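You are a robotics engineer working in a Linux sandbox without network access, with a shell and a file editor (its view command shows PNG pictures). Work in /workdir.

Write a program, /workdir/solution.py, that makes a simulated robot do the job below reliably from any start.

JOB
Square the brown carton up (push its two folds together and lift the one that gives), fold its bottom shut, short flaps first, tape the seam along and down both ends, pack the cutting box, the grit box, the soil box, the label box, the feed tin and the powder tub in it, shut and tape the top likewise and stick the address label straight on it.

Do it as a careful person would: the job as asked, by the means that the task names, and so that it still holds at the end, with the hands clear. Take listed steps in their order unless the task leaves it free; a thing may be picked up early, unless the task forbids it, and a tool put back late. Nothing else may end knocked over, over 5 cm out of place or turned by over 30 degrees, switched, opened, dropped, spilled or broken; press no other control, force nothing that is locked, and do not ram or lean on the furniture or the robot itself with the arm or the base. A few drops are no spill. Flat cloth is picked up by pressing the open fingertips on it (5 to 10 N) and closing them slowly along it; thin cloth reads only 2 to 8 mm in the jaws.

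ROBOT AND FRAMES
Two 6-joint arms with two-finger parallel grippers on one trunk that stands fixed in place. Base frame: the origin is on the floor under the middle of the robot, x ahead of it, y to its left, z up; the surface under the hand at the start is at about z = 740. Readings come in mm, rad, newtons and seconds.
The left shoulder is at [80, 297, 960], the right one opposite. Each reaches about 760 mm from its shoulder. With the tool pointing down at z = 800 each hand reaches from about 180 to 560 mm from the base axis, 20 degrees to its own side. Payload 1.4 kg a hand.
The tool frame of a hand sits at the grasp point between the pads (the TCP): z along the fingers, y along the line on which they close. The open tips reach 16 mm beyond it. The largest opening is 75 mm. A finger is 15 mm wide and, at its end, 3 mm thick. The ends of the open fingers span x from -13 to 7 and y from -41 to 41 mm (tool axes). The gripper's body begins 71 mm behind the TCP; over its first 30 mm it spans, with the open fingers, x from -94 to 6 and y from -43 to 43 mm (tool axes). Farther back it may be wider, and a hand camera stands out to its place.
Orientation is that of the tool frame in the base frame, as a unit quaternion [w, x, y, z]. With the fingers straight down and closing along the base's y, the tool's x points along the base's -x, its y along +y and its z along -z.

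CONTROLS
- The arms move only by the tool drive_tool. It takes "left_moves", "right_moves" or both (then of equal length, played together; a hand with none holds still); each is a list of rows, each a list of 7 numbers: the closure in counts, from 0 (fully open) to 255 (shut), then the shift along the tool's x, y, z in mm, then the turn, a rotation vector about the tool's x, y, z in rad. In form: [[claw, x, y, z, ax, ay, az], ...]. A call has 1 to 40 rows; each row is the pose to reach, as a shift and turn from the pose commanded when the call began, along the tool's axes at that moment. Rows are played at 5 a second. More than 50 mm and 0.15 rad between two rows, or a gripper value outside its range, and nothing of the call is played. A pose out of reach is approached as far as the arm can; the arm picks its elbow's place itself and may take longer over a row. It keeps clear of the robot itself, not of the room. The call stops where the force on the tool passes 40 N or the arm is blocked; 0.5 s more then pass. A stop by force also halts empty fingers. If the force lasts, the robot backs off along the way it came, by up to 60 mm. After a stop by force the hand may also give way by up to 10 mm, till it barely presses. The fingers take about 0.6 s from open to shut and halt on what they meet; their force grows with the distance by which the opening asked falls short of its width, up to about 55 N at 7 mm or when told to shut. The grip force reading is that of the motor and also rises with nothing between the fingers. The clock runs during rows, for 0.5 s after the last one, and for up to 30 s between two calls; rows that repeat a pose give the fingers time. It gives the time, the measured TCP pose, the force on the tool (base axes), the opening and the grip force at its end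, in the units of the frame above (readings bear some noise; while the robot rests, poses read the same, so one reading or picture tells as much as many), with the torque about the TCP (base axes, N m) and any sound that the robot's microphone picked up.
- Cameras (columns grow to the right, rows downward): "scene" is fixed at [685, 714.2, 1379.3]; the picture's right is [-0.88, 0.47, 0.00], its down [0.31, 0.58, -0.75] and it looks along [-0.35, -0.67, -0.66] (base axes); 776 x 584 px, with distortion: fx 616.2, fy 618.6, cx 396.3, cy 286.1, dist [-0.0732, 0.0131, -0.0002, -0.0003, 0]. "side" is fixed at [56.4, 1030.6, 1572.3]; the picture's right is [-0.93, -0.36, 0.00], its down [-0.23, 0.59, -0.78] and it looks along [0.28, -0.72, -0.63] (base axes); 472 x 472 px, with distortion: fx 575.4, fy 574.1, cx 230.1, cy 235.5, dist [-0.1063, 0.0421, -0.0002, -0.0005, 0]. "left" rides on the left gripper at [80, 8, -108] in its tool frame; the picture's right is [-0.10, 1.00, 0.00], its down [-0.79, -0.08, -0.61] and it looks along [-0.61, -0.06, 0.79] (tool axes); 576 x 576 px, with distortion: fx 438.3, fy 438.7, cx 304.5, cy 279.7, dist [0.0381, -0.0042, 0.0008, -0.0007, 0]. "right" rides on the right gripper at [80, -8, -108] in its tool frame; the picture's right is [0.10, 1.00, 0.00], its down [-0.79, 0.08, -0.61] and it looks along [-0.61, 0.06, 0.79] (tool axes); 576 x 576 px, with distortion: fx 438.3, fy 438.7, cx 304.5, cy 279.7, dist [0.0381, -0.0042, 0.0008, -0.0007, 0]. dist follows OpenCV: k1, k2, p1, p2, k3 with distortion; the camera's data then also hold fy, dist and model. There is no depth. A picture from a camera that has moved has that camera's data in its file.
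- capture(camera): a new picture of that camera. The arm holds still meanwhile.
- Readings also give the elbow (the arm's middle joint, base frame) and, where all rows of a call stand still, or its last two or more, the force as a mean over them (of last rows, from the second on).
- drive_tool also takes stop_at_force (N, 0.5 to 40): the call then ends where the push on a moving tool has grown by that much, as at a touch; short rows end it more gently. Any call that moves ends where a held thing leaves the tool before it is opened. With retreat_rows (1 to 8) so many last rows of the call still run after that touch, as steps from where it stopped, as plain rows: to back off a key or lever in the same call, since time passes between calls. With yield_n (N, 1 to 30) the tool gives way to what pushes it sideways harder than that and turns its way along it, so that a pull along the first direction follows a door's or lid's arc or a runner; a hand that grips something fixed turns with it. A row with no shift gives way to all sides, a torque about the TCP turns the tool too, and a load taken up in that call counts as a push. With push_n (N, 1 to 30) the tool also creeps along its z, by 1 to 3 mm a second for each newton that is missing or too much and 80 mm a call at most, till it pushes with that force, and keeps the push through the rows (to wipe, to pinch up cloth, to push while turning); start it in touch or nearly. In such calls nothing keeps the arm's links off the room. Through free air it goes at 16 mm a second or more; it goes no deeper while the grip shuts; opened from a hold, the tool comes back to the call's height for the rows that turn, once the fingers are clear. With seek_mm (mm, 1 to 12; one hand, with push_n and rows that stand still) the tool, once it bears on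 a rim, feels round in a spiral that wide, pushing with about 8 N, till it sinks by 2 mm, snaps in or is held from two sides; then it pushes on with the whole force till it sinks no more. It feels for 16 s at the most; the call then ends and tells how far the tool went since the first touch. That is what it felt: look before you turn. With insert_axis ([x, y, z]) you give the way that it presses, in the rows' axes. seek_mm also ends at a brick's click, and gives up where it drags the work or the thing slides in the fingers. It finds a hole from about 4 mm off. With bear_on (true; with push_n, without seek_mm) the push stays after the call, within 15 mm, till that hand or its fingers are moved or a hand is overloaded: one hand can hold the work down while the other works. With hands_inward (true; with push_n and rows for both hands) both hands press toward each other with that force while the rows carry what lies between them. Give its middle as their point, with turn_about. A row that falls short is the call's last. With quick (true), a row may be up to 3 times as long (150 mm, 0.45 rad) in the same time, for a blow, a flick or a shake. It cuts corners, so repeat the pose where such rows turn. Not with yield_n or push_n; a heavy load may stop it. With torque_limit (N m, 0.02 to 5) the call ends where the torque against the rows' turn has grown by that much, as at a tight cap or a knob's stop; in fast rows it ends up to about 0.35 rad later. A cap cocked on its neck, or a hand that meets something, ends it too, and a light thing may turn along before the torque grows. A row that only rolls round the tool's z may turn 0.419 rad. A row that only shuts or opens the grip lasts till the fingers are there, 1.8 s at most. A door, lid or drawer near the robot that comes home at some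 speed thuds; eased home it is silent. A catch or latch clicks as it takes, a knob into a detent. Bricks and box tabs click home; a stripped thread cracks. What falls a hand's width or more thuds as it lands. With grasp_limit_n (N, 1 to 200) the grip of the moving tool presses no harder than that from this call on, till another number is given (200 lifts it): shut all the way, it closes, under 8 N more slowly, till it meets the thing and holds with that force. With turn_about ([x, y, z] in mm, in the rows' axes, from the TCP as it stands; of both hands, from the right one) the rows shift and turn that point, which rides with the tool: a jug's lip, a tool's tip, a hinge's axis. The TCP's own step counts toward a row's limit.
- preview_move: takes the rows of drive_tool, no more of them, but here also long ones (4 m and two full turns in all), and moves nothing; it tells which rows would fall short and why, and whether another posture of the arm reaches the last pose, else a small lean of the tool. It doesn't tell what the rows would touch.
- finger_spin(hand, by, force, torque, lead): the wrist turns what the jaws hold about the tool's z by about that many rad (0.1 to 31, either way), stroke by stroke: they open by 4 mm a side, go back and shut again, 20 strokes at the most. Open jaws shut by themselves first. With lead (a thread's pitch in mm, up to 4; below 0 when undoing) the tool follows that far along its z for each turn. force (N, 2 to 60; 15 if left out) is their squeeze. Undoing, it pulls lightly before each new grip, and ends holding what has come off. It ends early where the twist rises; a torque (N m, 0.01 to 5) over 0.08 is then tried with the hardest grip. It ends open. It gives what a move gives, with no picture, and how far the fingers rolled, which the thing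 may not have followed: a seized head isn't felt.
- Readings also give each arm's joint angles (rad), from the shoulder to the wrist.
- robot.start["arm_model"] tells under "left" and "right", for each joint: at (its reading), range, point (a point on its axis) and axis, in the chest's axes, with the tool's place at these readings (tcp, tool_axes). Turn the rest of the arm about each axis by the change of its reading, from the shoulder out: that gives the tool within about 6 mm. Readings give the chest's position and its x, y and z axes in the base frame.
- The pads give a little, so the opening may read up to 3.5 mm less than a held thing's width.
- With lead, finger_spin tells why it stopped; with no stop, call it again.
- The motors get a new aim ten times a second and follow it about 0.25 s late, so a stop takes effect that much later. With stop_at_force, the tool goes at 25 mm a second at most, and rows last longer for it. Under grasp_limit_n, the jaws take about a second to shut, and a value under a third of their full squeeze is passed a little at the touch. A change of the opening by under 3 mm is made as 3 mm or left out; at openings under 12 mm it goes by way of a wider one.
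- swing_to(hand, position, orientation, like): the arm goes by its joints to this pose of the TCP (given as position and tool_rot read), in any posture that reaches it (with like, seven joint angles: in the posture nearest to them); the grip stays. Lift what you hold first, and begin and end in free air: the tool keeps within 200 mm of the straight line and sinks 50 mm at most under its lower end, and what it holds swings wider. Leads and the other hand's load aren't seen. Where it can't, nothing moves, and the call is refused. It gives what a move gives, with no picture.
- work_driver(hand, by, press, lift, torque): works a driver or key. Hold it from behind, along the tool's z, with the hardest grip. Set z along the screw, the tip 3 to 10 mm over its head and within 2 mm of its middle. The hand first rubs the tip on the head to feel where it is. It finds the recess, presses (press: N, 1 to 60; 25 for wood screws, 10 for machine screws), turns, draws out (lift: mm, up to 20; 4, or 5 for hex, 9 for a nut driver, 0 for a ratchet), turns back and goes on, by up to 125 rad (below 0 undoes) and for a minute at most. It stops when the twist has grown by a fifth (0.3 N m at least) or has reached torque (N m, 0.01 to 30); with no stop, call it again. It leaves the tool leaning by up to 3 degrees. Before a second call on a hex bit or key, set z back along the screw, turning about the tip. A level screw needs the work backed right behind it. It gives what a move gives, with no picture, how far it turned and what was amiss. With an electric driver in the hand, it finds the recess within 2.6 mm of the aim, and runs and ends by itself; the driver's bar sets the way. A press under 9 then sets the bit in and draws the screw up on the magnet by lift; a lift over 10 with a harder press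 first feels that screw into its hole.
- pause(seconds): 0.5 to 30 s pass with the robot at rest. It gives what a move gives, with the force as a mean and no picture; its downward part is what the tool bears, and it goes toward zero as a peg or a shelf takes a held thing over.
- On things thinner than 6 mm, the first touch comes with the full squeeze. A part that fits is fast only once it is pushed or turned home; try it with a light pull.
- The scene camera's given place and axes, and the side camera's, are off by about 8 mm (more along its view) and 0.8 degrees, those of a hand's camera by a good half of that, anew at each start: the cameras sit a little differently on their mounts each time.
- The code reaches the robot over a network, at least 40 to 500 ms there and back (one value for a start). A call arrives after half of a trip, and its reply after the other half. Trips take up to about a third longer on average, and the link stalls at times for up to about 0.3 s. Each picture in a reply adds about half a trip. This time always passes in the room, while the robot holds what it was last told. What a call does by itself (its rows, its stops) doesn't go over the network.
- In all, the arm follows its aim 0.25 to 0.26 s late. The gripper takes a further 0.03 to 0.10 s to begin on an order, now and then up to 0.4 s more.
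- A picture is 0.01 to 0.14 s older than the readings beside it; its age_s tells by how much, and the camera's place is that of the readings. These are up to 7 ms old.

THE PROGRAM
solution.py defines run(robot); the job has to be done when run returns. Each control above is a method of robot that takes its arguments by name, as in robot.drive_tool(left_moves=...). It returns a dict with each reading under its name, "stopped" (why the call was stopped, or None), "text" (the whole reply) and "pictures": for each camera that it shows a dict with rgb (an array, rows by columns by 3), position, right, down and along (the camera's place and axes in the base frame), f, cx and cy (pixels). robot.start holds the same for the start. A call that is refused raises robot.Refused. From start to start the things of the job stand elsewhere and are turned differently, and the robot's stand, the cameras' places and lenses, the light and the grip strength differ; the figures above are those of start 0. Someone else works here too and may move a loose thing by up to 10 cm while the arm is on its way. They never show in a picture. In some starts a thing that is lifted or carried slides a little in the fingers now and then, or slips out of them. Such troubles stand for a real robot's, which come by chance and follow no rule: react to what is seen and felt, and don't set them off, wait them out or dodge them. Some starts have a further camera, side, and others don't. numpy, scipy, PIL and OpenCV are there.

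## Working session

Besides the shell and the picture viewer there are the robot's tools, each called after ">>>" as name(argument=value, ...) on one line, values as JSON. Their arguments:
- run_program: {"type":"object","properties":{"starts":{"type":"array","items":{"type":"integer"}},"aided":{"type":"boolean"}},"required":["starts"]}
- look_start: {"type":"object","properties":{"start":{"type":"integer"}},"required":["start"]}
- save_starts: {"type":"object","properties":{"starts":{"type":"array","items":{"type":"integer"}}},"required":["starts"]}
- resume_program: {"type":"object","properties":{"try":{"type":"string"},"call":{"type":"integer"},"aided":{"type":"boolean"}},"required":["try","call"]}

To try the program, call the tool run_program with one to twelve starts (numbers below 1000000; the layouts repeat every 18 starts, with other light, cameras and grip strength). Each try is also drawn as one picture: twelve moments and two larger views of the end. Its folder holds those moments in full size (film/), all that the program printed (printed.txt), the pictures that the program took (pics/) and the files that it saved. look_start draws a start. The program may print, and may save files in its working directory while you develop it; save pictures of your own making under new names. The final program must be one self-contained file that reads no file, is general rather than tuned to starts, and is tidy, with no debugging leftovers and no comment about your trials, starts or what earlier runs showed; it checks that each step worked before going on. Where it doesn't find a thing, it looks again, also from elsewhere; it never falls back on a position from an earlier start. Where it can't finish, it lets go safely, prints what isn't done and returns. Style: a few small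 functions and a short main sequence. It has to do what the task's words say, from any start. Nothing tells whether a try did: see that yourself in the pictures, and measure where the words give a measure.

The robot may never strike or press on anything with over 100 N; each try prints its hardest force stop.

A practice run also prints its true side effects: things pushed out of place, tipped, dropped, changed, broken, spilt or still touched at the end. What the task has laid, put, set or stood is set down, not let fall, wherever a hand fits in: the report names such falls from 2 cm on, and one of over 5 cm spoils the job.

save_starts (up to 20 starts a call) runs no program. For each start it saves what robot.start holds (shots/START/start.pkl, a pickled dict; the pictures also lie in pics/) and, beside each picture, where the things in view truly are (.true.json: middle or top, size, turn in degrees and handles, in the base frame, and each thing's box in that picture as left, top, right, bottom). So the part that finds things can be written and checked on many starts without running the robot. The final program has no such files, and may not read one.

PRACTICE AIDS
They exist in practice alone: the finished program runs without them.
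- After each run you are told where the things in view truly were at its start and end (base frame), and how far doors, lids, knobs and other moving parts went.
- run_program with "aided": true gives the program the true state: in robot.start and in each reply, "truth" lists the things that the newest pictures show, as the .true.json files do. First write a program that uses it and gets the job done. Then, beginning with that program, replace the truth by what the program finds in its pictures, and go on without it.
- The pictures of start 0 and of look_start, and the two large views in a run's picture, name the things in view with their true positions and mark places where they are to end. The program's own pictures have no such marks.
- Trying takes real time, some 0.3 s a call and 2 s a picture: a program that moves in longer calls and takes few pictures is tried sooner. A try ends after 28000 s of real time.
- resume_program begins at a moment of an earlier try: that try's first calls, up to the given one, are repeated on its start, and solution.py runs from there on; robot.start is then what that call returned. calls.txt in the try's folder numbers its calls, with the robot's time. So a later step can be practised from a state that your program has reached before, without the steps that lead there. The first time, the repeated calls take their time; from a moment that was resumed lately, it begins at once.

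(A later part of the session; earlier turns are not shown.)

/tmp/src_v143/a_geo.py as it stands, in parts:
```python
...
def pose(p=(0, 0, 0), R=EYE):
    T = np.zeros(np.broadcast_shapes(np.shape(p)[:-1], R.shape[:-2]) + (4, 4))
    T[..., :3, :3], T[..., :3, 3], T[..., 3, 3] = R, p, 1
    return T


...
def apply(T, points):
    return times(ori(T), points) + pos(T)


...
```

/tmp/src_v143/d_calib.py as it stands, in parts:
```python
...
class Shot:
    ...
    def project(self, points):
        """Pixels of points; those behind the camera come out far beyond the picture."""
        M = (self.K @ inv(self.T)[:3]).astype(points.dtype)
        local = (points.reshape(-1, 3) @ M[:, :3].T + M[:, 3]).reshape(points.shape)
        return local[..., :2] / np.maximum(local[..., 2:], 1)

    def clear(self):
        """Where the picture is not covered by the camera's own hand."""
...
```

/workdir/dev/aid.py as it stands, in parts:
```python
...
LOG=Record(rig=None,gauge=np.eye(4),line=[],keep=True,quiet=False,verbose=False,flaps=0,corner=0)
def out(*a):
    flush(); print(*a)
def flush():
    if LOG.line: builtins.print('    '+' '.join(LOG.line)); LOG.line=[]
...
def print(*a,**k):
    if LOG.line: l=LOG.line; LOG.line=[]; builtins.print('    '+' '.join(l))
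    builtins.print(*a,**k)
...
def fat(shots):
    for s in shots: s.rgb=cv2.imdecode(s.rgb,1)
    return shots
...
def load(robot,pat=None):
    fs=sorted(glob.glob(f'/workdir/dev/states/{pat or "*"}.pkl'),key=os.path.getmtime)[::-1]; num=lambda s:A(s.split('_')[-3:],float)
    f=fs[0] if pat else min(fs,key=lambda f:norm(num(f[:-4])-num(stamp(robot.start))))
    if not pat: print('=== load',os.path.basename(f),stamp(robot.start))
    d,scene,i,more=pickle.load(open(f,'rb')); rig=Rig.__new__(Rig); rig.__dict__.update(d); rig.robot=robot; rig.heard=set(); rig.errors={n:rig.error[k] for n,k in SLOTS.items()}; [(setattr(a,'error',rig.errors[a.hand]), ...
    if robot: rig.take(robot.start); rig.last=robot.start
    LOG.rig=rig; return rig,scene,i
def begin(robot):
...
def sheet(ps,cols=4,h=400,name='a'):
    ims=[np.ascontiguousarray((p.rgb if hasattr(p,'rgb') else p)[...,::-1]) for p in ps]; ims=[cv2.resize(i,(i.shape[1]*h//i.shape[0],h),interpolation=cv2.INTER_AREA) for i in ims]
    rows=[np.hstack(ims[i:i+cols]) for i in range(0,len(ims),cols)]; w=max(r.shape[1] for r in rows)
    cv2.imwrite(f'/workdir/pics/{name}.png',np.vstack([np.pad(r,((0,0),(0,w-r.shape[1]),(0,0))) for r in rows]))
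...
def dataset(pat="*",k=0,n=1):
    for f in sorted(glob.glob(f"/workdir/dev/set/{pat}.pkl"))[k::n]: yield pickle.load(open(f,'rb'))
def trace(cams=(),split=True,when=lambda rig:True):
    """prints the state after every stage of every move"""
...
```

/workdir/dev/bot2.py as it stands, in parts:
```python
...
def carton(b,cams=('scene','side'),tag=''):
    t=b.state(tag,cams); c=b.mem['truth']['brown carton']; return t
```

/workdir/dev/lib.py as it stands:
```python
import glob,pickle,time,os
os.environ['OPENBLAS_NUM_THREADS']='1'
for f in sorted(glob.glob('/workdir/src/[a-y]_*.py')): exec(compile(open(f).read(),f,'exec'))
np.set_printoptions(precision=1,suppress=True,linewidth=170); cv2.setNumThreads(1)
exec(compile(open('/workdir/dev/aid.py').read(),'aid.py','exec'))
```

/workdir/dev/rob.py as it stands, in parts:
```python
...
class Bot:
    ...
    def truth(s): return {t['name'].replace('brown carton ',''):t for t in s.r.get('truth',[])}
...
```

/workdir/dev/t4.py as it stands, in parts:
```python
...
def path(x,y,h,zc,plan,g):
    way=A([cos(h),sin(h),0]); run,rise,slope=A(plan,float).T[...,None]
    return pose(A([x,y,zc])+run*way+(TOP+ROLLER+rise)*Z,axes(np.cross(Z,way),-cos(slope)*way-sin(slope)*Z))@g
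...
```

View /workdir/runs/143_start13/film.png

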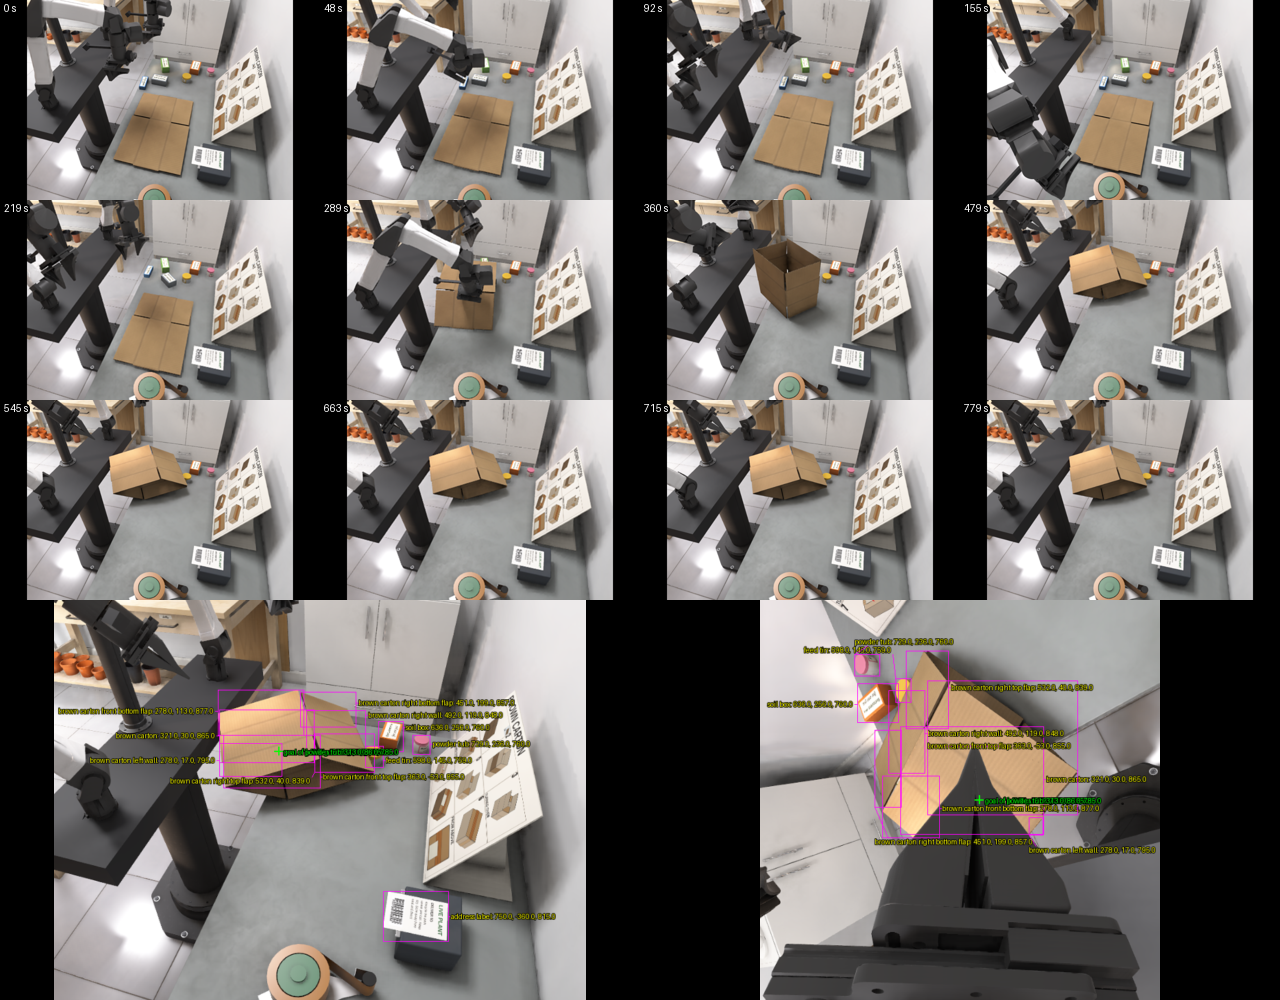

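```bash
cd /workdir; f=$(grep -l '=== 13-' /tmp/logs143/*); sed -n '1,18p' $f | cut -c1-500; cat src/h_shut.py; rm -f dev/log*; cat > dev/exp.py <<'E'
from lib import *
def run(robot):
    rig,scene,i=begin(robot)
    trace(cams=('scene',))
    LOG.verbose=True
    try: STEPS[i](rig,scene)
    except Failed as e: out('FAILED',e)
    flush(); sheet(rig.shots[:20],cols=5,h=220)
E
```

```text
  c55 at 519 -222 h90 k2 | guess -89 107 0 r0 | seen 0 0 0 r0 k0 q86/26
    [align scene -4 0 1 2 1 4 39] [align side -2 0 2 0 3 5 39] [board -7 -19 0 53]
=== 13-6671 cams ['scene', 'side'] y-738 worst 3 near 344
0 make_room @56
    gun:1(3) [tape gu 58 e6 3 1 q32/1] [tape gu 72 e3 4 1 q26/3] laber>:8 [label b 76 e0 3 0 q50/1] gritl>:4
1 square_up @101
    c107 c116 [ahead 2 5] [ahead 34 2] [ahead 62 7] [ahead 88 1] [ahead 100 0]
  c143 at 430 -143 h99 k89 f[0 0 0 0 0 0 1 0] | guess 5 4 0 r6 | seen 2 0 0 r0 k0 q76/4
2 stand_on_end @144
  c166 at 416 -52 h144 k81 f[1 -1 10 1 0 0 1 0] | guess 6 2 0 r6 | seen 2 0 0 r0 k0 f[2 0 -2 3] q77/4
3 fold_in @167
    tip:6 tip:5 tip:6
  c187 at 388 39 h15 k41 f[1 -14 6 -3 0 0 1 0] | guess 30 -92 19 r93 | seen -68 -50 19 r97 k46 f[99 26 91 5] q11/4
  c187 at 388 39 h15 k41 f[1 -14 6 -3 0 0 1 0] | guess 30 -92 19 r93 | seen -26 -7 19 r93 k39 f[97 21 91 12] q14/4
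  c193 at 379 67 h26 k41 f[1 -14 6 -3 -1 0 1 0] | guess 39 -120 54 r96 | seen -37 -21 54 r88 k43 f[84 -3 81 -9] q13/8
  c193 at 379 67 h26 k41 f[1 -14 6 -3 -1 0 1 0] | guess 39 -120 54 r96 | seen -17 -36 54 r85 k39 f[94 6 110 14] q15/8
  c199 at 378 67 h26 k41 f[1 -10 6 -3 -1 0 1 0] | guess 39 -120 54 r96 | seen -19 -27 54 r87 k32 f[92 11 101 13] q11/12
  c199 at 378 67 h26 k41 f[1 -10 6 -3 -1 0 1 0] | guess 39 -120 54 r96 | seen -26 -55 54 r84 k47 f[95 25 89 12] q13/12


# ---------------------------------------------------------------- folding an end shut

HOLDING = -17 * Z
SHANK = A([(x, side * np.interp(d, (0, 16, 36, 51), (3, 6, 9, 15)), 16 - d) for d in range(0, 52, 4) for side in (-1, 1)
           for x in (6, np.interp(d, (0, 16, 36, 51), (-8, -17, -30, -48)))]) - TIP


def flap_stages(arm, carton, ks, k, plan, room, turns=ORIENTATIONS):
    """Stages for a fingertip on flap k while the flaps ks follow a plan of (bend, distance from the crease, force, offset)."""
    stages = []
    for bend, radius, force, offset in plan:
        now = carton.folded({j: bend + carton.flaps[j] * np.interp(bend, (45, 90), (1, 0)) * (carton.flaps[j] < 30) for j in ks})
        F = now.flap(k)
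        place = apply(F, (CARD / 2, offset * np.sign(F[1, 1]), radius))
        out, _, up = np.moveaxis(ori(F).T @ turns @ SHANK.T, 1, 0)
        sunk = np.where(up < FLAP - radius + 4, -out, 0).max(1)
        frames = links(arm.hand, joints(arm.hand, placed(place, turns, TIP))[0])
        creep = 1000 * (torques(frames, place, F[:3, 0]) * torques(frames, place, F[:3, 2])) @ (1 / STIFFNESS + GIVE)
        liking = (np.maximum(0, sunk - 5) / 2) ** 2 + (angle(turns[:, :, 2], -F[:3, 0] - .5 * Z) / 60) ** 2 + (creep / 1.2) ** 2
        if not force:
            liking += 30 * (joints(arm.hand, placed(place + 15 * Z + 18 * F[:3, 0], turns, TIP))[1] < .08)
        stages.append((place, -(force + .01) * F[:3, 0], room + now.panels(), liking))
    return stages


def close_in(rig, paths, stages):
    """Brings shut fingertips to the start of their paths, last from outside and above."""
    for arm, path in paths.items():
        arm.width, arm.point = 0, TIP
        rig.travel(arm, moved(path[0], 15 * Z - 18 * unit(stages[arm][1][1])), stages[arm][0][2])
    rig.move({arm: path[0] for arm, path in paths.items()}, speed=60)
    rig.settle(*paths, within=2.5, tries=2)


def press_along(rig, paths, stages, steps):
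    """Takes the fingertips through these of their stages, pressing harder where one falls behind."""
    extra = dict.fromkeys(paths, 0)
    for i in steps:
        forces = {arm: stages[arm][i][1] + extra[arm] * unit(stages[arm][i][1]) for arm in paths}
        rig.move(at_stage(paths, i), forces, speed=60)
        for arm in paths:
            lag = -arm.ahead @ unit(forces[arm]) - 5
            extra[arm] = np.clip(extra[arm] + .2 * lag, 0, 9)
            if lag > 40:
                raise Failed('a flap does not give')


def seam_of(carton):
    """The level direction of the seam, toward the left."""
    return unit(carton.T[:3, 0] * (1, 1, 0)) * np.sign(carton.T[1, 0])


def upper_flaps(carton):
    """The numbers of the upper end's flaps: the short ones left and right, the long ones near and far."""
    end = 0 if carton.T[2, 2] > 0 else 4
    return ([end + k for k in ((0, 2) if carton.T[1, 0] > 0 else (2, 0))],
            [end + k for k in ((3, 1) if carton.T[0, 1] > 0 else (1, 3))])


def fold_short_flaps(rig, carton, room, bend):
    """Both hands press the short flaps in past flat and hold them there until the creases have set."""
    ks = upper_flaps(carton)[0]
    plan = [(*p, 0) for p in ((-16, 64, 0), (0, 64, 2), (20, 64, 4), (45, 64, 4.5), (70, 64, 5), (95, 62, 5), ((95 + bend) / 2, 58, 4), (bend, 54, 3.5))]
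    stages = {arm: flap_stages(arm, carton, ks, k, plan, room) for arm, k in zip(rig.arms, ks)}
    paths = {}
    for arm in rig.arms * 2:
        paths[arm] = fingertip_path(rig, arm, stages[arm], partner=paths.get(rig.other(arm)))
    close_in(rig, paths, stages)
    press_along(rig, paths, stages, range(1, len(plan)))
    rig.wait(5)
    rig.move(at_stage(paths, [6, 5, 4]), dict.fromkeys(paths, 0 * Z), speed=80)
    rig.move({arm: moved(arm.aim, 70 * Z) for arm in rig.arms})
    return carton.folded({k: bend - 50 for k in ks})


def bridge(carton):
    """The left hand laid along the far side of the seam, so that its fingertips and its camera hold both short flaps down."""
    seam = seam_of(carton)
    tip = pos(carton.T) - 78 * seam + 34 * np.cross(seam, Z) + (HEIGHT / 2 - 16) * Z
    return placed(tip, axes(-sin(51) * seam - cos(51) * Z, -Z), (6, 0, 16))


def long_flap_paths(rig, carton, room, bridged):
    """Stages and paths of the right hand on the near flap and of the left, with its jaws level and across the seam, on the far one."""
    (left, right), ks = rig.arms, upper_flaps(carton)[1]
    plan = [(*p, 30) for p in ((-16, 72, 0), (0, 72, 2), (20, 72, 5), (45, 71, 6), (68, 68, 6), (90, 64, 7))]
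    turns = level_jaws(times(turn(Z, A([45, 60, 75, 90, 105, 120, 135])), seam_of(carton)), np.arange(-50, 51, 10))
    stages = {left: flap_stages(left, carton, ks, ks[1], plan, room, turns), right: flap_stages(right, carton, ks, ks[0], plan, room)}
    paths = {left: fingertip_path(rig, left, stages[left], 3, None, turns)}
    beside = [bridge(carton)] * 4 + list(paths[left][4:]) if bridged else paths[left]
    paths[right] = fingertip_path(rig, right, stages[right], partner=beside)
    paths[left] = fingertip_path(rig, left, stages[left], 3, paths[right][[4, 4, 4, 4, 4, 5]] if bridged else paths[right], turns)
    return stages, paths


def fold_long_flaps(rig, carton, room, bridged, hold_at):
    """Both hands fold the long flaps; then the left spreads its fingers over the seam, so far along it, and holds them alone."""
    left, right = rig.arms
    left.width = right.width = 0
    stages, paths = long_flap_paths(rig, carton, room, bridged)
    if bridged:
        over = bridge(carton)
        close_in(rig, {right: paths[right]}, stages)
        rig.travel(left, moved(over, 70 * Z), room + carton.panels())
        rig.settle(left, within=2, tries=2)
        left.point = A([58., 4, -49])
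        rig.move({left: over}, {left: -9 * Z}, speed=50, rest=2)
        press_along(rig, {right: paths[right]}, stages, (1, 2, 3))
        rig.move({left: moved(over, 110 * Z)}, {left: 0 * Z})
        press_along(rig, {right: paths[right]}, stages, (4,))
        close_in(rig, {left: paths[left]}, stages)
        press_along(rig, {left: paths[left]}, stages, (1, 2, 3, 4))
    else:
        close_in(rig, paths, stages)
        press_along(rig, paths, stages, (1, 2, 3, 4))
    press_along(rig, paths, stages, (5,))
    seam = seam_of(carton)
    far = np.cross(seam, Z)
    rig.move({left: left.aim, right: [right.aim] + [moved(right.aim, -80 * seam)] * 2},
             {left: -10 * Z, right: [-5 * Z, -5 * Z - 3 * seam, -10 * Z]}, speed=60)
    width = 48 / abs(left.aim[:3, 1] @ far)
    over = placed(pos(carton.T) + TOP * Z + hold_at * seam, ori(left.aim), leading_edge(ori(left.aim), -Z) * (1, 0, 1))
    rig.move({left: [left.aim, over, over]}, {left: [-4 * Z, -4 * Z + 3 * unit(pos(over) - pos(left.aim)), HOLDING]}, speed=40, widths={left: [0, width, width]})
    rig.move({right: [right.aim, moved(right.aim, 30 * Z - 40 * right.aim[:3, 2])]}, {right: 0 * Z})
    return carton.folded({k: 90 for pair in upper_flaps(carton) for k in pair})
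```

>>> resume_program(try="143_start13", call=167, aided=true)

```text
start 13: the program ran to its end; ended at 473 s after 70 calls; force stops 0; side effects: none; picture: runs/144_start13/film.png
truly, at the start (base frame, mm): brown carton middle [525.0, -135.0, 742.0], turned -90.0 degrees; cutting box middle [449.0, 236.0, 760.0], turned 109.0 degrees; brown carton inside top [480.0, -135.0, 828.0], turned -90.0 degrees; grit box middle [453.0, 90.0, 759.0], turned 177.0 degrees; soil box middle [636.0, 256.0, 760.0], turned 85.0 degrees; label box middle [370.0, 52.0, 752.0], turned -86.0 degrees; feed tin middle [598.0, 145.0, 759.0], turned -66.0 degrees; powder tub middle [729.0, 236.0, 760.0], turned 57.0 degrees; address label middle [750.0, -360.0, 815.0], turned -90.0 degrees; brown carton left bottom flap middle [435.0, -100.0, 749.0], turned to 0.0 degrees (shut 90.0, open 0.0); brown carton front bottom flap middle [431.0, -135.0, 742.0], turned to 0.0 degrees (shut 90.0, open 0.0); brown carton back bottom flap middle [431.0, -305.0, 752.0], turned to 0.0 degrees (shut 90.0, open 0.0); brown carton left wall middle [525.0, -100.0, 749.0], turned to 2.0 degrees (shut 90.0, open 0.0); brown carton right bottom flap middle [435.0, -340.0, 745.0], turned to -0.0 degrees (shut 90.0, open 0.0); brown carton back wall middle [525.0, -305.0, 752.0], turned to 178.0 degrees (shut 90.0, open 0.0); brown carton right wall middle [525.0, -340.0, 745.0], turned to 2.0 degrees (shut 90.0, open 0.0)
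truly, at the end (base frame, mm): brown carton middle [432.0, -130.0, 876.0], turned 29.0 degrees; cutting box middle [449.0, 236.0, 760.0], turned 109.0 degrees; brown carton inside top [390.0, -54.0, 921.0], turned 29.0 degrees; grit box middle [500.0, 111.0, 759.0], turned 135.0 degrees; soil box middle [636.0, 256.0, 760.0], turned 85.0 degrees; label box middle [366.0, 159.0, 752.0], turned -90.0 degrees; feed tin middle [598.0, 145.0, 759.0], turned -66.0 degrees; powder tub middle [729.0, 236.0, 760.0], turned 57.0 degrees; address label middle [750.0, -360.0, 815.0], turned -90.0 degrees; brown carton left bottom flap middle [355.0, -106.0, 966.0], turned to 5.9 degrees (shut 90.0, open 0.0); brown carton front bottom flap middle [433.0, -132.0, 970.0], turned to -2.9 degrees (shut 90.0, open 0.0); brown carton back bottom flap middle [484.0, 35.0, 970.0], turned to -1.0 degrees (shut 90.0, open 0.0); brown carton left wall middle [351.0, -105.0, 876.0], turned to 42.4 degrees (shut 90.0, open 0.0); brown carton right bottom flap middle [565.0, 9.0, 966.0], turned to 1.1 degrees (shut 90.0, open 0.0); brown carton back wall middle [485.0, 34.0, 876.0], turned to 137.6 degrees (shut 90.0, open 0.0); brown carton right wall middle [565.0, 9.0, 876.0], turned to 42.4 degrees (shut 90.0, open 0.0)
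truly, parts that move: brown carton left bottom flap turns from 90 (shut) to 0 (open) degrees: 0 at the start, 0 to 23.6 on the way, 5.9 at the end; brown carton front bottom flap turns from 90 (shut) to 0 (open) degrees: 0 at the start, -13.1 to 1.7 on the way, -2.9 at the end; brown carton back bottom flap turns from 90 (shut) to 0 (open) degrees: 0 at the start, -12.1 to 1.7 on the way, -1 at the end; brown carton left wall turns from 90 (shut) to 0 (open) degrees: 2 at the start, 2 to 101.2 on the way, 42.4 at the end; brown carton right bottom flap turns from 90 (shut) to 0 (open) degrees: -0 at the start, -0 to 7.2 on the way, 1.1 at the end; brown carton back wall turns from 90 (shut) to 0 (open) degrees: 178 at the start, 45 to 178 on the way, 137.6 at the end; brown carton right wall turns from 90 (shut) to 0 (open) degrees: 2 at the start, 2 to 135 on the way, 42.4 at the end; brown carton right top flap turns from 90 (shut) to 0 (open) degrees: -0 at the start, -0 to -0 on the way, -0 at the end
```

```bash
cd /workdir; cat dev/log* | cut -c1-260 | head -50
```

```text
=== load 13-6671_3_167_365.20_257.3_254.2.pkl 365.20_257.4_254.1
    tip:4 tip:6 tip:5 tip:6 routel:0 router:0
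416 -52 876 h144 k81 f[1 -1 10 1] [173] l 313 33 980 e0 0 -2 r0 F-2 2 2 w0 | r 528 -141 976 e0 0 -3 r0 F4 0 1 w0
414 -51 876 h144 k81 f[3 -1 13 0] [178] l 324 17 981 e0 -4 -2 r1 F-2 2 0 w0 | r 512 -126 977 e-4 2 -5 r2 F4 -2 1 w0
383 -79 877 h170 k56 f[7 -2 17 -8] [182] l 339 1 975 e0 -5 -1 r1 F-5 4 0 w0 | r 498 -103 978 e-5 4 -10 r2 F7 -2 1 w0
390 -71 876 h178 k37 f[7 -4 17 -13] [186] l 356 -22 970 e-1 -9 9 r3 F-7 5 5 w0 | r 486 -94 962 e-1 -5 -10 r2 F-5 -2 -1 w0
425 -66 876 h15 k19 f[1 -4 10 -9] [190] l 360 -33 948 e-5 -10 5 r2 F-8 5 3 w0 | r 473 -85 936 e-1 -6 -14 r2 F-4 -3 -2 w0
429 -68 876 h15 k14 f[1 -5 12 -11] [194] l 356 -42 945 e-11 -12 24 r4 F-4 -1 11 w0 | r 481 -85 919 e11 -9 -6 r3 F2 0 2 w0
426 -58 877 h16 k13 f[5 -7 11 -10] [198] l 353 -30 941 e-6 -9 46 r5 F-2 0 21 w0 | r 495 -97 900 e17 -12 3 r4 F1 -2 5 w0
421 -42 876 h15 k21 f[3 -12 10 -9] [202] l 327 15 930 e-18 21 52 r1 F0 3 27 w0 | r 520 -93 914 e27 6 35 r8 F0 0 9 w0
424 -59 877 h15 k7 f[7 -11 9 -9] [207] l 354 -33 940 e-5 -12 46 r5 F-7 4 14 w0 | r 481 -89 898 e3 -5 1 r1 F-6 -4 -2 w0
429 -64 877 h16 k7 f[1 -11 9 -9] [211] l 358 -41 944 e-9 -11 23 r4 F-9 4 3 w0 | r 471 -77 927 e0 0 2 r0 F-3 0 0 w0
426 -57 877 h16 k15 f[1 -8 10 -9] [215] l 360 -27 944 e-4 -4 1 r2 F-1 1 1 w0 | r 477 -79 949 e3 -1 -1 r1 F-7 -1 -3 w0
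443 -46 876 h30 k37 f[1 -1 6 -3] [219] l 362 -23 1012 e-3 0 -1 r1 F-4 4 -4 w0 | r 526 -66 1003 e51 13 -16 r12 F2 1 0 w0
    routel:0 router:0
  c225 at 450 -50 h30 k41 f[1 -1 6 -3 0 0 0 0] | guess -33 -3 0 r66 | seen 16 -81 0 r43 k43 f[108 -3 100 13] q26/4
  c225 at 450 -50 h30 k41 f[1 -1 6 -3 0 0 0 0] | guess -33 -3 0 r66 | seen 14 -88 0 r46 k47 f[79 0 108 16] q26/4
    routel:0 router:0
  c231 at 451 -51 h29 k42 f[1 -1 6 -3 0 0 0 0] | guess -34 -2 0 r65 | seen 11 -87 0 r46 k46 f[84 -2 103 15] q28/8
  c231 at 451 -51 h29 k42 f[1 -1 6 -3 0 0 0 0] | guess -34 -2 0 r65 | seen 13 -80 0 r42 k43 f[117 -5 95 12] q29/8
    routel:0 router:0
  c237 at 451 -51 h29 k42 f[1 -1 6 -3 0 0 0 0] | guess -34 -2 0 r65 | seen 13 -84 0 r45 k44 f[89 1 113 14] q26/12
  c237 at 451 -51 h29 k42 f[1 -1 6 -3 0 0 0 0] | guess -34 -2 0 r65 | seen 13 -83 0 r44 k44 f[106 2 114 14] q28/12
FAILED the carton is not seen
```

View /workdir/pics/a.png

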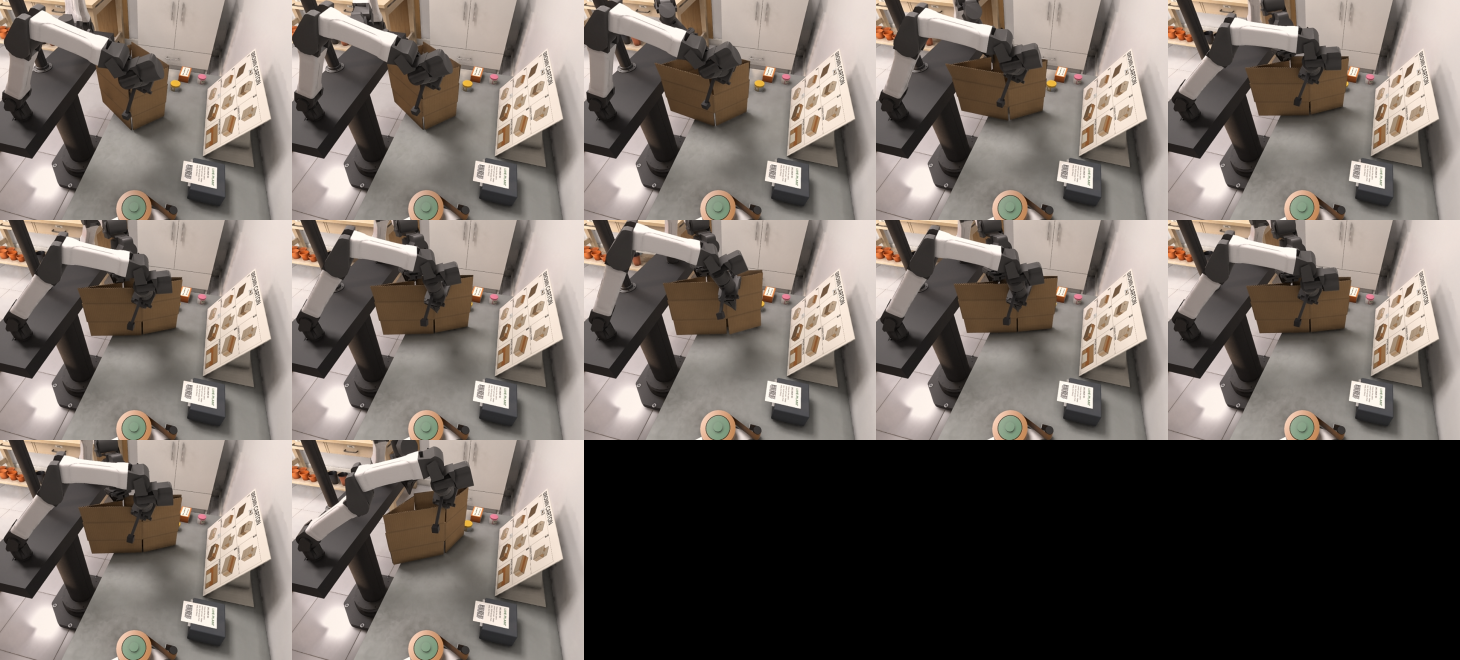

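```bash
cd /workdir; cat > dev/t21.py <<'E'
from lib import *
o=[]
for f in sorted(glob.glob('/workdir/dev/states/*_3_*.pkl'),key=os.path.getmtime):
    try:
        d,scene,i,more=pickle.load(open(f,'rb')); t=d.get('truth',{}); k=[v['now'] for n,v in t.items() if n in('left wall','right wall')]
        o.append(f"{os.path.basename(f)[:2]}:{np.mean(k):.0f}/{scene.carton.corner:.0f}")
    except Exception as e: pass
print(' '.join(o))
E
cd dev; python3 t21.py 2>/dev/null; cat ../src/f_square.py
```

```text
04:87/86 03:89/89 02:87/87 07:89/89 06:89/90 05:86/84 04:88/87 03:89/90 06:89/90 05:87/87 02:90/90 06:89/90 12:89/89 09:89/90 11:86/85 10:87/86 08:89/89 11:88/88 17:88/89 16:89/90 15:85/86 14:88/88 13:88/86 04:88/89 07:86/87 17:88/90 00:89/90 01:89/90 13:85/81

# ---------------------------------------------------------------- squaring up

TIP_CORNERS = A([(x, y, 16) for x in (-8, 6) for y in (-3, 3)], float)


def lying(fold, across, corner):
    """The carton on its long wall with its left fold at `fold`, opened to `corner`."""
    R = axes(np.cross(across, Z), across)
    return Carton(pose(fold + R @ (LENGTH / 2 * X + WIDTH / 2 * A([cos(corner), sin(corner), 0])), R), corner)


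def folds(carton):
    """The left and the right fold of a lying carton."""
    half = LENGTH / 2 * X + WIDTH / 2 * A([cos(carton.corner), sin(carton.corner), 0])
    return apply(carton.T, -half), apply(carton.T, half)


def leading_edge(R, way):
    """The point of the shut fingertips that is foremost along a way."""
    ahead = TIP_CORNERS @ times(R.swapaxes(-1, -2), way)[..., None]
    weights = np.exp(2 * (ahead - ahead.max(-2, keepdims=True)))
    return (weights * TIP_CORNERS).sum(-2) / weights.sum(-2)


def fingertip_path(rig, arm, stages, stiffness=1., partner=None, turns=ORIENTATIONS):
    """Poses for the shut fingertips through stages of (place, force, boxes, cost of each orientation)."""
    costs = []
    for i, (place, force, boxes, liking) in enumerate(stages):
        liking = liking + np.zeros(len(turns))
        cost, fair = liking + 100., liking < 25
        poses = placed(place, turns[fair], leading_edge(turns[fair], unit(force)))
        cost[fair] = liking[fair] + rig.strain(arm, poses, boxes, force, 0, False if partner is None else partner[i], TIP)
        costs.append(cost)
    turns, worst = smoothest(turns, costs, stiffness)
    note('cost', 'tip', worst)  # DEV
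    return placed(A([s[0] for s in stages]), turns, leading_edge(turns, unit(A([s[1] for s in stages]))))


def pointing(direction, slack):
    return (angle(ORIENTATIONS[:, :, 2], direction) / slack) ** 2


def poking(way, height):
    """How ill each orientation suits a poke at a height, with the fingertips on the table."""
    edge = times(ORIENTATIONS, leading_edge(ORIENTATIONS, way))
    rise = edge[:, 2] - (ORIENTATIONS[:, 2] @ TIP_CORNERS.T).min(-1)
    behind = edge @ way - (way @ ORIENTATIONS @ A([(x, y, 0) for x in (-17, 6) for y in (-6, 6)]).T).max(-1)
    return ((rise - height) / .7) ** 2 + np.maximum(0, 4 - behind) ** 2


def level_jaws(closing, leans):
    """Orientations that point down, close along the given level directions and lean round them."""
    closing = np.reshape(closing, (-1, 1, 3))
    z = times(rot(np.radians(leans)[:, None] * closing), -Z)
    return np.concatenate([axes(z, np.cross(way * closing, z)).reshape(-1, 3, 3) for way in (1, -1)])


def crowding(frames, points, room, need):
    """How badly points that ride on each of the frames lack free room round them."""
    low = apply(frames[:, None], A(points, float)) * (1, 1, 0) + (TABLE + 20) * Z
    return (np.maximum(0, need - clearance(low, room, table=False).min(1)) / 5) ** 2


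def elbow_room(scene, room):
    """A place near the flat carton's own that is handy for the arms and leaves room at its folds."""
    flat, steps = scene.carton, A(list(itertools.product(range(-130, 91, 10), range(-180, 91, 10), range(-12, 33, 4))), float)
    frames = pose(pos(flat.T) + steps * (1, 1, 0), turn(Z, steps[:, 2]) @ ori(flat.T))
    x, y, yaw = frames[:, 0, 3], frames[:, 1, 3], heading(-frames[:, :3, 2])
    cost = norm(steps / (60, 60, 15)) + (np.maximum(0, np.abs(x - 395) - 25) / 35) ** 2 + (np.maximum(0, np.abs(y + 155) - 20) / 18) ** 2
    cost += (np.maximum(0, np.abs(yaw + 3) - 5) / 6) ** 2 + (np.maximum(0, 85 - scene.on_table(pos(frames))) / 8) ** 2
    edge = rim(A([205, 137]))[:, [0, 2, 1]]
    best = np.argsort(cost)[:1500]
    cost, frames = cost[best], frames[best]
    cost += crowding(frames, edge, room, 16) + crowding(between(flat.T, frames, np.full(len(best), .5)), edge, room, 4)
    cost += crowding(frames, [(a, 0, b) for a in (-225, 225) for b in (-30, 0, 30)], room, 28)
    return flat.but(T=frames[cost.argmin()])


def drag(rig, flat, goal, room):
    """Slides the flat carton with two spread fingertips on its middle."""
    arm, boxes = rig.right, room + flat.panels()
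    frames = between(flat.T, goal.T, (0, .5, 1))
    turns = level_jaws(times(turn(Z, np.arange(-60, 61, 20)), flat.T[:3, 0] * (1, 1, 0)), np.arange(-30, 31, 10))
    paths = frames[:, None] @ inv(flat.T) @ placed(pos(flat.T) * (1, 1, 0) + (TABLE + 13) * Z, turns, TIP)
    costs = sum(rig.strain(arm, T, room, -10 * Z, 70, point=TIP) for T in paths) + (angle(turns[:, :, 2], -Z) / 30) ** 2
    path = paths[:, costs.argmin()]
    arm.width, arm.point = 70, TIP
    rig.travel(arm, moved(path[0], 25 * Z), boxes)
    pull = 4 * unit(pos(goal.T) - pos(flat.T)) - 10 * Z
    rig.move({arm: path[[0, 0, 1, 2, 2]]}, {arm: [0 * Z, -10 * Z, pull, pull, 0 * Z]}, speed=50)
    rig.move({arm: moved(path[2], 40 * Z)})


JAWS = 58.


def pocket(carton):
    """The right hand's pose at the right fold: one pad behind it and, once it has risen, the other fingertip on the upper wall."""
    across, corner = carton.T[:3, 0], carton.corner
    lean = np.interp(corner, (45, 80), (18, 25))
    drop = np.interp(corner, (6, 22), (9, JAWS * sin(lean)))
    back = np.tan(np.radians(min(lean, 90 - corner)))
    tip = folds(carton)[1] + (CARD - drop) * Z + (CARD * sin(corner) - drop * back) * across
    return placed(tip, axes(-sin(lean) * across - cos(lean) * Z, np.cross(across, Z)), (-1, -JAWS / 2, 16))


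def touch_table(rig, paths):
    """Lowers the fingertips from just over the table until they bear on it; tells how far below their aims that was."""
    rig.settle(*paths, within=1.5, tries=2)
    rig.move(paths, dict.fromkeys(paths, -3 * Z), speed=25, rest=2)
    return [arm.aim[2, 3] - arm.T[2, 3] for arm in paths]


def on_table(T, width):
    """The pose lowered or raised until the fingertips just touch the table."""
    corners = TIP_CORNERS + np.sign(TIP_CORNERS) * Y * width / 2
    return moved(T, (TABLE - apply(T, corners)[:, 2].min()) * Z)


def opening_plan(rig, carton, room, squeeze):
    """The carton's stages from its present corner to past square, and each hand's poses and forces."""
    left, right = rig.arms
    across, steps = carton.T[:3, 0], A([2, 6, 11, 20, 34, 48, 62, 75, 88, 100])
    corners = np.r_[carton.corner, steps[steps > carton.corner + 3]]
    stages = [lying(folds(carton)[0] - 5 * across, across, c) for c in corners]
    near, far = np.moveaxis(A([folds(c) for c in stages]), 1, 0)
    push, hold = (np.interp(corners, steps, table)[:, None] for table in
                  ((squeeze, squeeze, 16, 11, 9, 7, 6, 5, 4, 3), (0, 0, 0, 0, 1, 2, 3, 4, 5, 7)))
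    push = push * unit(near - far) - hold * times(turn(-np.cross(Z, across), corners), across)
    resist = -(push @ across)[:, None] * across - np.interp(corners, (11, 34), (7, 3))[:, None] * Z
    stop = fingertip_path(rig, left, [(near[0], resist[0], room + stages[k].panels(), poking(across, 3.5)) for k in (0, -1)], 1000)[0]
    left.width, left.point, right.width, right.point = 0, leading_edge(ori(stop), across), JAWS, TIP
    lifted = A([pocket(c) for c in stages])
    lifted[0] = on_table(lifted[0], JAWS) if carton.corner < 4 else lifted[0]
    return stages, {left: A([on_table(stop, 0)] * len(stages)), right: lifted}, {left: resist, right: push}


def at_stage(table, index):
    return {arm: rows[index] for arm, rows in table.items()}


def meet_folds(rig, carton, paths, boxes):
    """Sets the fingertips down beside both folds and brings them in touch; corrects the paths by where the table is felt."""
    left, right = rig.arms
    across = carton.T[:3, 0]
    downs = {left: moved(paths[left][0], -3 * across), right: moved(paths[right][0], 14 * across)}
    for arm, T in downs.items():
        rig.travel(arm, moved(T, 30 * Z), boxes)
    rig.move({arm: moved(T, 9 * Z) for arm, T in downs.items()}, speed=60)
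    low = rig.arms if carton.corner < 4 else [left]
    for arm, depth in zip(low, touch_table(rig, {arm: moved(downs[arm], -2 * Z) for arm in low})):
        paths[arm] = moved(paths[arm], (-2 - depth + 1.5 * (arm is right)) * Z)
    rig.move({right: moved(paths[right][0], 13 * across)}, {right: 0 * Z}, speed=20)
    rig.settle(right, tries=2)
    rig.move(at_stage(paths, 0), {left: 2 * across - 3 * Z, right: -2 * across}, speed=25)


def shove(rig, carton, distance):
    """While the right hand pins the carton open, the left comes off the table and pushes it to the right."""
    left, right = rig.arms
    across = carton.T[:3, 0]
    pin, start = -16 * Z - across, left.aim
    rig.move({right: [right.aim] * 2, left: start}, {right: pin, left: [left.force, 0 * Z]})
    rig.move({left: moved(start, A([[-12], [-16], [-6]]) * across + A([[1], [22], [22]]) * Z)}, speed=50)
    rig.move({left: moved(start, A([[-6], [distance - 6]]) * across + 22 * Z), right: moved(right.aim, A([[0], [distance]]) * across)},
             {left: 3 * across, right: -8 * Z}, speed=50)
    rig.move({left: [left.aim, moved(left.aim, 30 * Z - 50 * across)], right: right.aim}, {left: [left.force, 0 * Z], right: pin}, speed=70)
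    return carton.but(T=moved(carton.T, distance * across))


def open_up(rig, carton, room, squeeze):
    """Pushes the folds together and lifts the right one until the carton is past square. Gives None if it does not follow."""
    left, right = rig.arms
    stages, paths, forces = opening_plan(rig, carton, room, squeeze)
    across, done = carton.T[:3, 0], 0
    meet_folds(rig, carton, paths, room + carton.panels())
    for corner in (carton.corner, 34, 62, 88, 100):
        upto = sum(c.corner <= corner for c in stages)
        if upto > done:
            stopped = rig.move(at_stage(paths, slice(done, upto)), at_stage(forces, slice(done, upto)), speed=30 if corner < 40 else 50)
            ahead, done = right.ahead @ unit(forces[right][upto - 1]), upto
            note('ahead', corner, ahead)  # DEV
            if stopped or abs(ahead) > 26:
                if ahead < 0:
                    rig.move(at_stage(paths, np.arange(done)[::-1]), {arm: 5 * unit(f[0]) for arm, f in forces.items()}, speed=60)
                rig.move({arm: moved(arm.aim, A([[0], [50]]) * Z - 20 * arm.side * across) for arm in rig.arms}, dict.fromkeys(rig.arms, 0 * Z), speed=60)
                return None
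    opened = shove(rig, stages[-1], np.clip(stages[-1].T[1, 3] + 125, 0, 120))
    rig.travel(left, moved(left.aim, 130 * Z - 110 * across - 40 * X), room + opened.panels())
    return opened


def set_creases(rig, carton, room, seconds):
    """With the right fold between the fingers, leans the carton well past square, holds it there and lets it spring back."""
    arm = rig.right
    start, across = folds(carton)[0], unit(carton.T[:3, 0] * [1, 1, 0])
    stages = [lying(start, across, c) for c in np.r_[np.linspace(carton.corner, 135, 4), np.linspace(135, 91, 4)[1:]]]
    forces = -A([15, 11, 7, 4, 3, 2, 0])[:, None] * Z
    path = A([pocket(c) for c in stages])
    if not arm.force.any():
        arm.width, arm.point = JAWS, TIP
        rig.travel(arm, moved(path[0], 20 * (across + Z)), room + carton.panels())
        rig.move({arm: path[0]}, speed=40)
    rig.move({arm: path[:4]}, {arm: forces[:4]}, speed=60)
    rig.wait(seconds)
    rig.move({arm: path[4:]}, {arm: forces[4:]}, speed=60)
    rig.move({arm: moved(path[-1], A([12 * Z + 8 * across, 45 * (Z + across)]))})
    return stages[-1].but(corner=90.)


def lay_ready(rig, scene):
    """Drags the flat carton to where the hands can get at its folds."""
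    for slack in (6, 12, 20):
        goal = elbow_room(scene, scene.room())
        if norm(pos(goal.T) - pos(scene.carton.T)) < 25 and apart(ori(goal.T), ori(scene.carton.T)) < slack:
            return
        drag(rig, scene.carton, goal, scene.room())
        see_carton(rig, scene, [goal])


def see_lying(rig, scene, likely):
    """The lying carton, whether it has stayed open or sunk back."""
    fold, across = folds(scene.carton)[0], scene.carton.T[:3, 0]
    return see_carton(rig, scene, [likely, lying(fold, across, 10.), lying(fold, across, 45.)], corner=20)


def square_up(rig, scene):
    see_carton(rig, scene)
    for squeeze in (26, 28, 30, 30, 30, 30, 30):
        carton = scene.carton
        if carton.corner < 4:
            lay_ready(rig, scene)
        opened = carton if carton.corner > 79 else open_up(rig, scene.carton, scene.room(), squeeze)
        if opened:
            scene.carton = set_creases(rig, opened, scene.room(), np.clip((90 - carton.corner) / 3, .5, 4))
        if see_lying(rig, scene, scene.carton.but(corner=85.) if opened else scene.carton).corner > 86:
            return
    raise Failed('the carton does not stay square')
```

```bash
cd /workdir; rm -f dev/log* pics/a.png; cat > dev/exp.py <<'E'
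from lib import *
def run(robot):
    s=robot.start; print(s['text'])
    w,x,y,z=s['right_tool_rot']; T=pose(s['right_position'],Rotation.from_quat([x,y,z,w]).as_matrix()); G=T@inv(TAPING_GRIP)
    print(G, apply(G,GUN_BALLS[:,:3]))
    sheet([robot.capture(camera=c)['pictures'][c]['rgb'] for c in ('scene','side','right')],h=380)
E
```

```text
(no output)
```

>>> resume_program(try="143_start17", call=229)

```text
start 17: the program ran to its end; ended at 469 s after 3 calls; force stops 0; side effects: none; picture: runs/145_start17/film.png
truly, at the start (base frame, mm): brown carton middle [415.0, 95.0, 742.0], turned -90.0 degrees; cutting box middle [236.0, 433.0, 760.0], turned -103.0 degrees; brown carton inside top [370.0, 96.0, 828.0], turned -90.0 degrees; grit box middle [309.0, 307.0, 759.0], turned -97.0 degrees; soil box middle [366.0, 438.0, 760.0], turned 56.0 degrees; label box middle [417.0, 323.0, 752.0], turned 128.0 degrees; feed tin middle [512.0, 347.0, 759.0], turned -120.0 degrees; powder tub middle [513.0, 461.0, 760.0], turned 161.0 degrees; address label middle [667.0, -128.0, 815.0], turned -83.0 degrees; brown carton front bottom flap middle [321.0, 96.0, 742.0], turned to 0.0 degrees (shut 90.0, open 0.0); brown carton back bottom flap middle [320.0, -74.0, 752.0], turned to 0.0 degrees (shut 90.0, open 0.0); brown carton left bottom flap middle [325.0, 131.0, 749.0], turned to 0.0 degrees (shut 90.0, open 0.0); brown carton back wall middle [414.0, -74.0, 752.0], turned to 178.0 degrees (shut 90.0, open 0.0); brown carton left wall middle [415.0, 131.0, 749.0], turned to 2.0 degrees (shut 90.0, open 0.0); brown carton front top flap middle [509.0, 95.0, 742.0], turned to 0.0 degrees (shut 90.0, open 0.0); brown carton back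 top flap middle [508.0, -75.0, 752.0], turned to 0.0 degrees (shut 90.0, open 0.0)
truly, at the end (base frame, mm): brown carton middle [358.0, -137.0, 876.0], turned -41.0 degrees; cutting box middle [236.0, 433.0, 760.0], turned -103.0 degrees; brown carton inside top [416.0, -72.0, 921.0], turned -41.0 degrees; grit box middle [309.0, 307.0, 759.0], turned -97.0 degrees; soil box middle [366.0, 438.0, 760.0], turned 56.0 degrees; label box middle [417.0, 323.0, 752.0], turned 128.0 degrees; feed tin middle [512.0, 347.0, 759.0], turned -120.0 degrees; powder tub middle [513.0, 461.0, 760.0], turned 161.0 degrees; address label middle [667.0, -128.0, 815.0], turned -83.0 degrees; green tape gun middle [529.0, -434.0, 769.0], turned 141.0 degrees; brown carton right wall middle [505.0, -150.0, 876.0], turned to 92.1 degrees (shut 90.0, open 0.0); brown carton right bottom flap middle [471.0, -123.0, 922.0], turned to 91.1 degrees (shut 90.0, open 0.0); brown carton front bottom flap middle [387.0, -104.0, 927.0], turned to 90.3 degrees (shut 90.0, open 0.0); brown carton left wall middle [322.0, 11.0, 876.0], turned to 92.1 degrees (shut 90.0, open 0.0); brown carton right top flap middle [505.0, -150.0, 787.0], turned to -0.0 degrees (shut 90.0, open 0.0); brown carton front top flap middle [359.0, -136.0, 783.0], turned to 0.7 degrees (shut 90.0, open 0.0)
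truly, parts that move: brown carton front bottom flap turns from 90 (shut) to 0 (open) degrees: 0 at the start, 0 to 90.4 on the way, 90.3 at the end; brown carton back bottom flap turns from 90 (shut) to 0 (open) degrees: 0 at the start, 0 to 90.4 on the way, 90.4 at the end; brown carton left bottom flap turns from 90 (shut) to 0 (open) degrees: 0 at the start, 0 to 157.4 on the way, 94 at the end; brown carton back wall turns from 90 (shut) to 0 (open) degrees: 178 at the start, 45 to 178 on the way, 87.9 at the end; brown carton left wall turns from 90 (shut) to 0 (open) degrees: 2 at the start, 2 to 135 on the way, 92.1 at the end; brown carton front top flap turns from 90 (shut) to 0 (open) degrees: 0 at the start, 0 to 0.8 on the way, 0.7 at the end; brown carton back top flap turns from 90 (shut) to 0 (open) degrees: 0 at the start, 0 to 1.2 on the way, 0.5 at the end; brown carton left top flap turns from 90 (shut) to 0 (open) degrees: 0 at the start, 0 to 0 on the way, 0 at the end
```

```bash
cd /workdir; cat dev/log* | cut -c1-260 | head -50
```

```text
clock: 468.1
left_position: [242.4, 338.8, 1055.2]
left_tool_rot: [0.253, -0.09, 0.962, 0.043]
left_ft_force: [0.6, -0.4, 1.0]
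left_ft_torque: [-0.04, 0.0, 0.03]
left_width: 0.0
left_grasp_force: 42.9
left_joint angles: [-0.171, -0.574, 0.0, 1.96, 1.239, 1.616, 0.005]
left_elbow: [-62.0, 278.8, 1182.1]
right_position: [395.9, -497.8, 952.3]
right_tool_rot: [0.249, 0.681, 0.678, 0.122]
right_ft_force: [1.3, 0.4, 1.1]
right_ft_torque: [-0.03, 0.07, 0.0]
right_width: 0.0
right_grasp_force: 43.3
right_joint angles: [-0.705, 0.096, 0.0, 1.95, 0.567, 1.374, 0.923]
right_elbow: [94.1, -329.2, 1222.9]
right joints allow a turn about the tool's z of: [1.047, -3.142]
chest position: [-0.1, -0.1, 960.1]
chest axes: [[1.0, 0.0, 0.0], [0.0, 1.0, 0.0], [0.0, 0.0, 1.0]]
heard: thud
stopped in row 37 (right hand): the held thing left the tool; the commanded pose is now the measured one
[[   0.1   -0.9   -0.5  386.1]
 [   0.9   -0.     0.3 -455.2]
 [  -0.3   -0.5    0.8  930.7]
 [   0.     0.     0.     1. ]] [[ 457.4 -326.   897.8]
 [ 440.9 -314.3  925.2]
 [ 388.9 -392.1  905.6]
 [ 366.1 -406.3  897.8]
 [ 362.2 -432.6  906.6]
 [ 381.2 -444.7  923.3]
 [ 404.1 -430.5  931.1]
 [ 407.9 -404.2  922.3]
 [ 434.  -353.5  916.5]
 [ 389.1 -537.   967.3]
 [ 385.5 -561.4  975.5]
 [ 381.9 -585.8  983.7]]
```

View /workdir/pics/a.png

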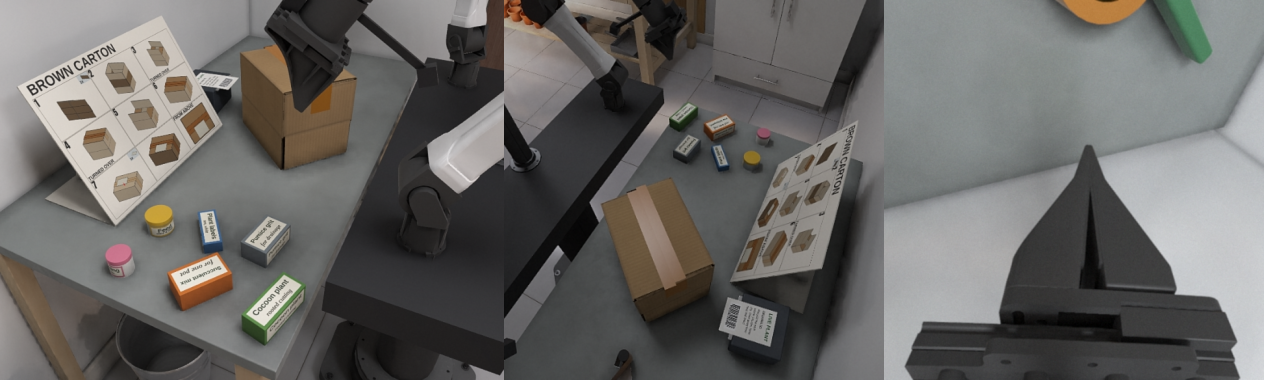

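```bash
cd /workdir; cat > dev/t21.py <<'E'
from lib import *
import json
f=sorted(glob.glob('/workdir/runs/145_start17/pics/*right.json'))[-1]; j=json.load(open(f)); R=np.c_[j['right'],j['down'],j['along']]
for u,v in ((0,312),(250,257),(515,197)):
    d=R@[(u-j['cx'])/j['f'],(v-j['cy'])/j['f'],1]; p=A(j['position']); print(p+d*(740-p[2])/d[2])
ims=[]
xs=np.arange(800,200,-3.); ys=np.arange(-500,-950,-3.)
P=np.stack([*np.meshgrid(xs,ys,indexing='ij'),np.full((len(xs),len(ys)),TABLE)],-1)
import warnings; warnings.simplefilter('ignore')
for d in list(dataset())[1:]:
    shots=d.shots
    if shots[0].rgb.ndim!=3: fat(shots)
    st=[]
    for s in shots:
        px=s.project(P.astype(np.float32)); im=cv2.remap(np.log(s.rgb.astype(np.float32)+8).mean(2),px,None,cv2.INTER_LINEAR,borderValue=(np.nan,)*3); ok=cv2.remap(s.clear(),px,None,cv2.INTER_NEAREST)>0; im[~ok]=np.nan; st.append(im[:,3:]-im[:,:-3])
    g=np.nanmedian(np.concatenate(st),0); k=np.nanargmax(g); gy=d.truth.get('green tape gun',{'centre':[0,np.nan]})['centre'][1]; lab=d.truth.get('address label',{'centre':[0,np.nan]})['centre'][1]
    print(d.layout,ys[k+1],f'{g[k]:.2f}',gy-ys[k+1],lab-ys[k+1],end=' | ')
E
cd dev; python3 t21.py
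```

```text
[ 268.5 -706.6  740. ]
[ 486.2 -725.   740. ]
[ 924.2 -758.2  740. ]
0 -725.0 0.07 279.0 534.0 | 1 -716.0 0.07 344.0 515.0 | 2 -833.0 0.08 322.0 523.0 | 3 -725.0 0.11 324.0 508.0 | 4 -755.0 0.09 269.0 492.0 | 5 -779.0 0.10 346.0 522.0 | 6 -719.0 0.13 308.0 509.0 | 7 -719.0 0.11 299.0 469.0 | 8 -731.0 0.08 308.0 504.0 | 9 -734.0 0.12 346.0 489.0 | 10 -875.0 0.09 309.0 482.0 | 11 -770.0 0.05 309.0 510.0 | 12 -773.0 0.13 312.0 513.0 | 13 -635.0 0.02 74.0 275.0 | 14 -833.0 0.13 287.0 525.0 | 15 -833.0 0.19 322.0 523.0 | 16 -530.0 0.01 69.0 270.0 | 17 -677.0 0.10 371.0 549.0 | 
```

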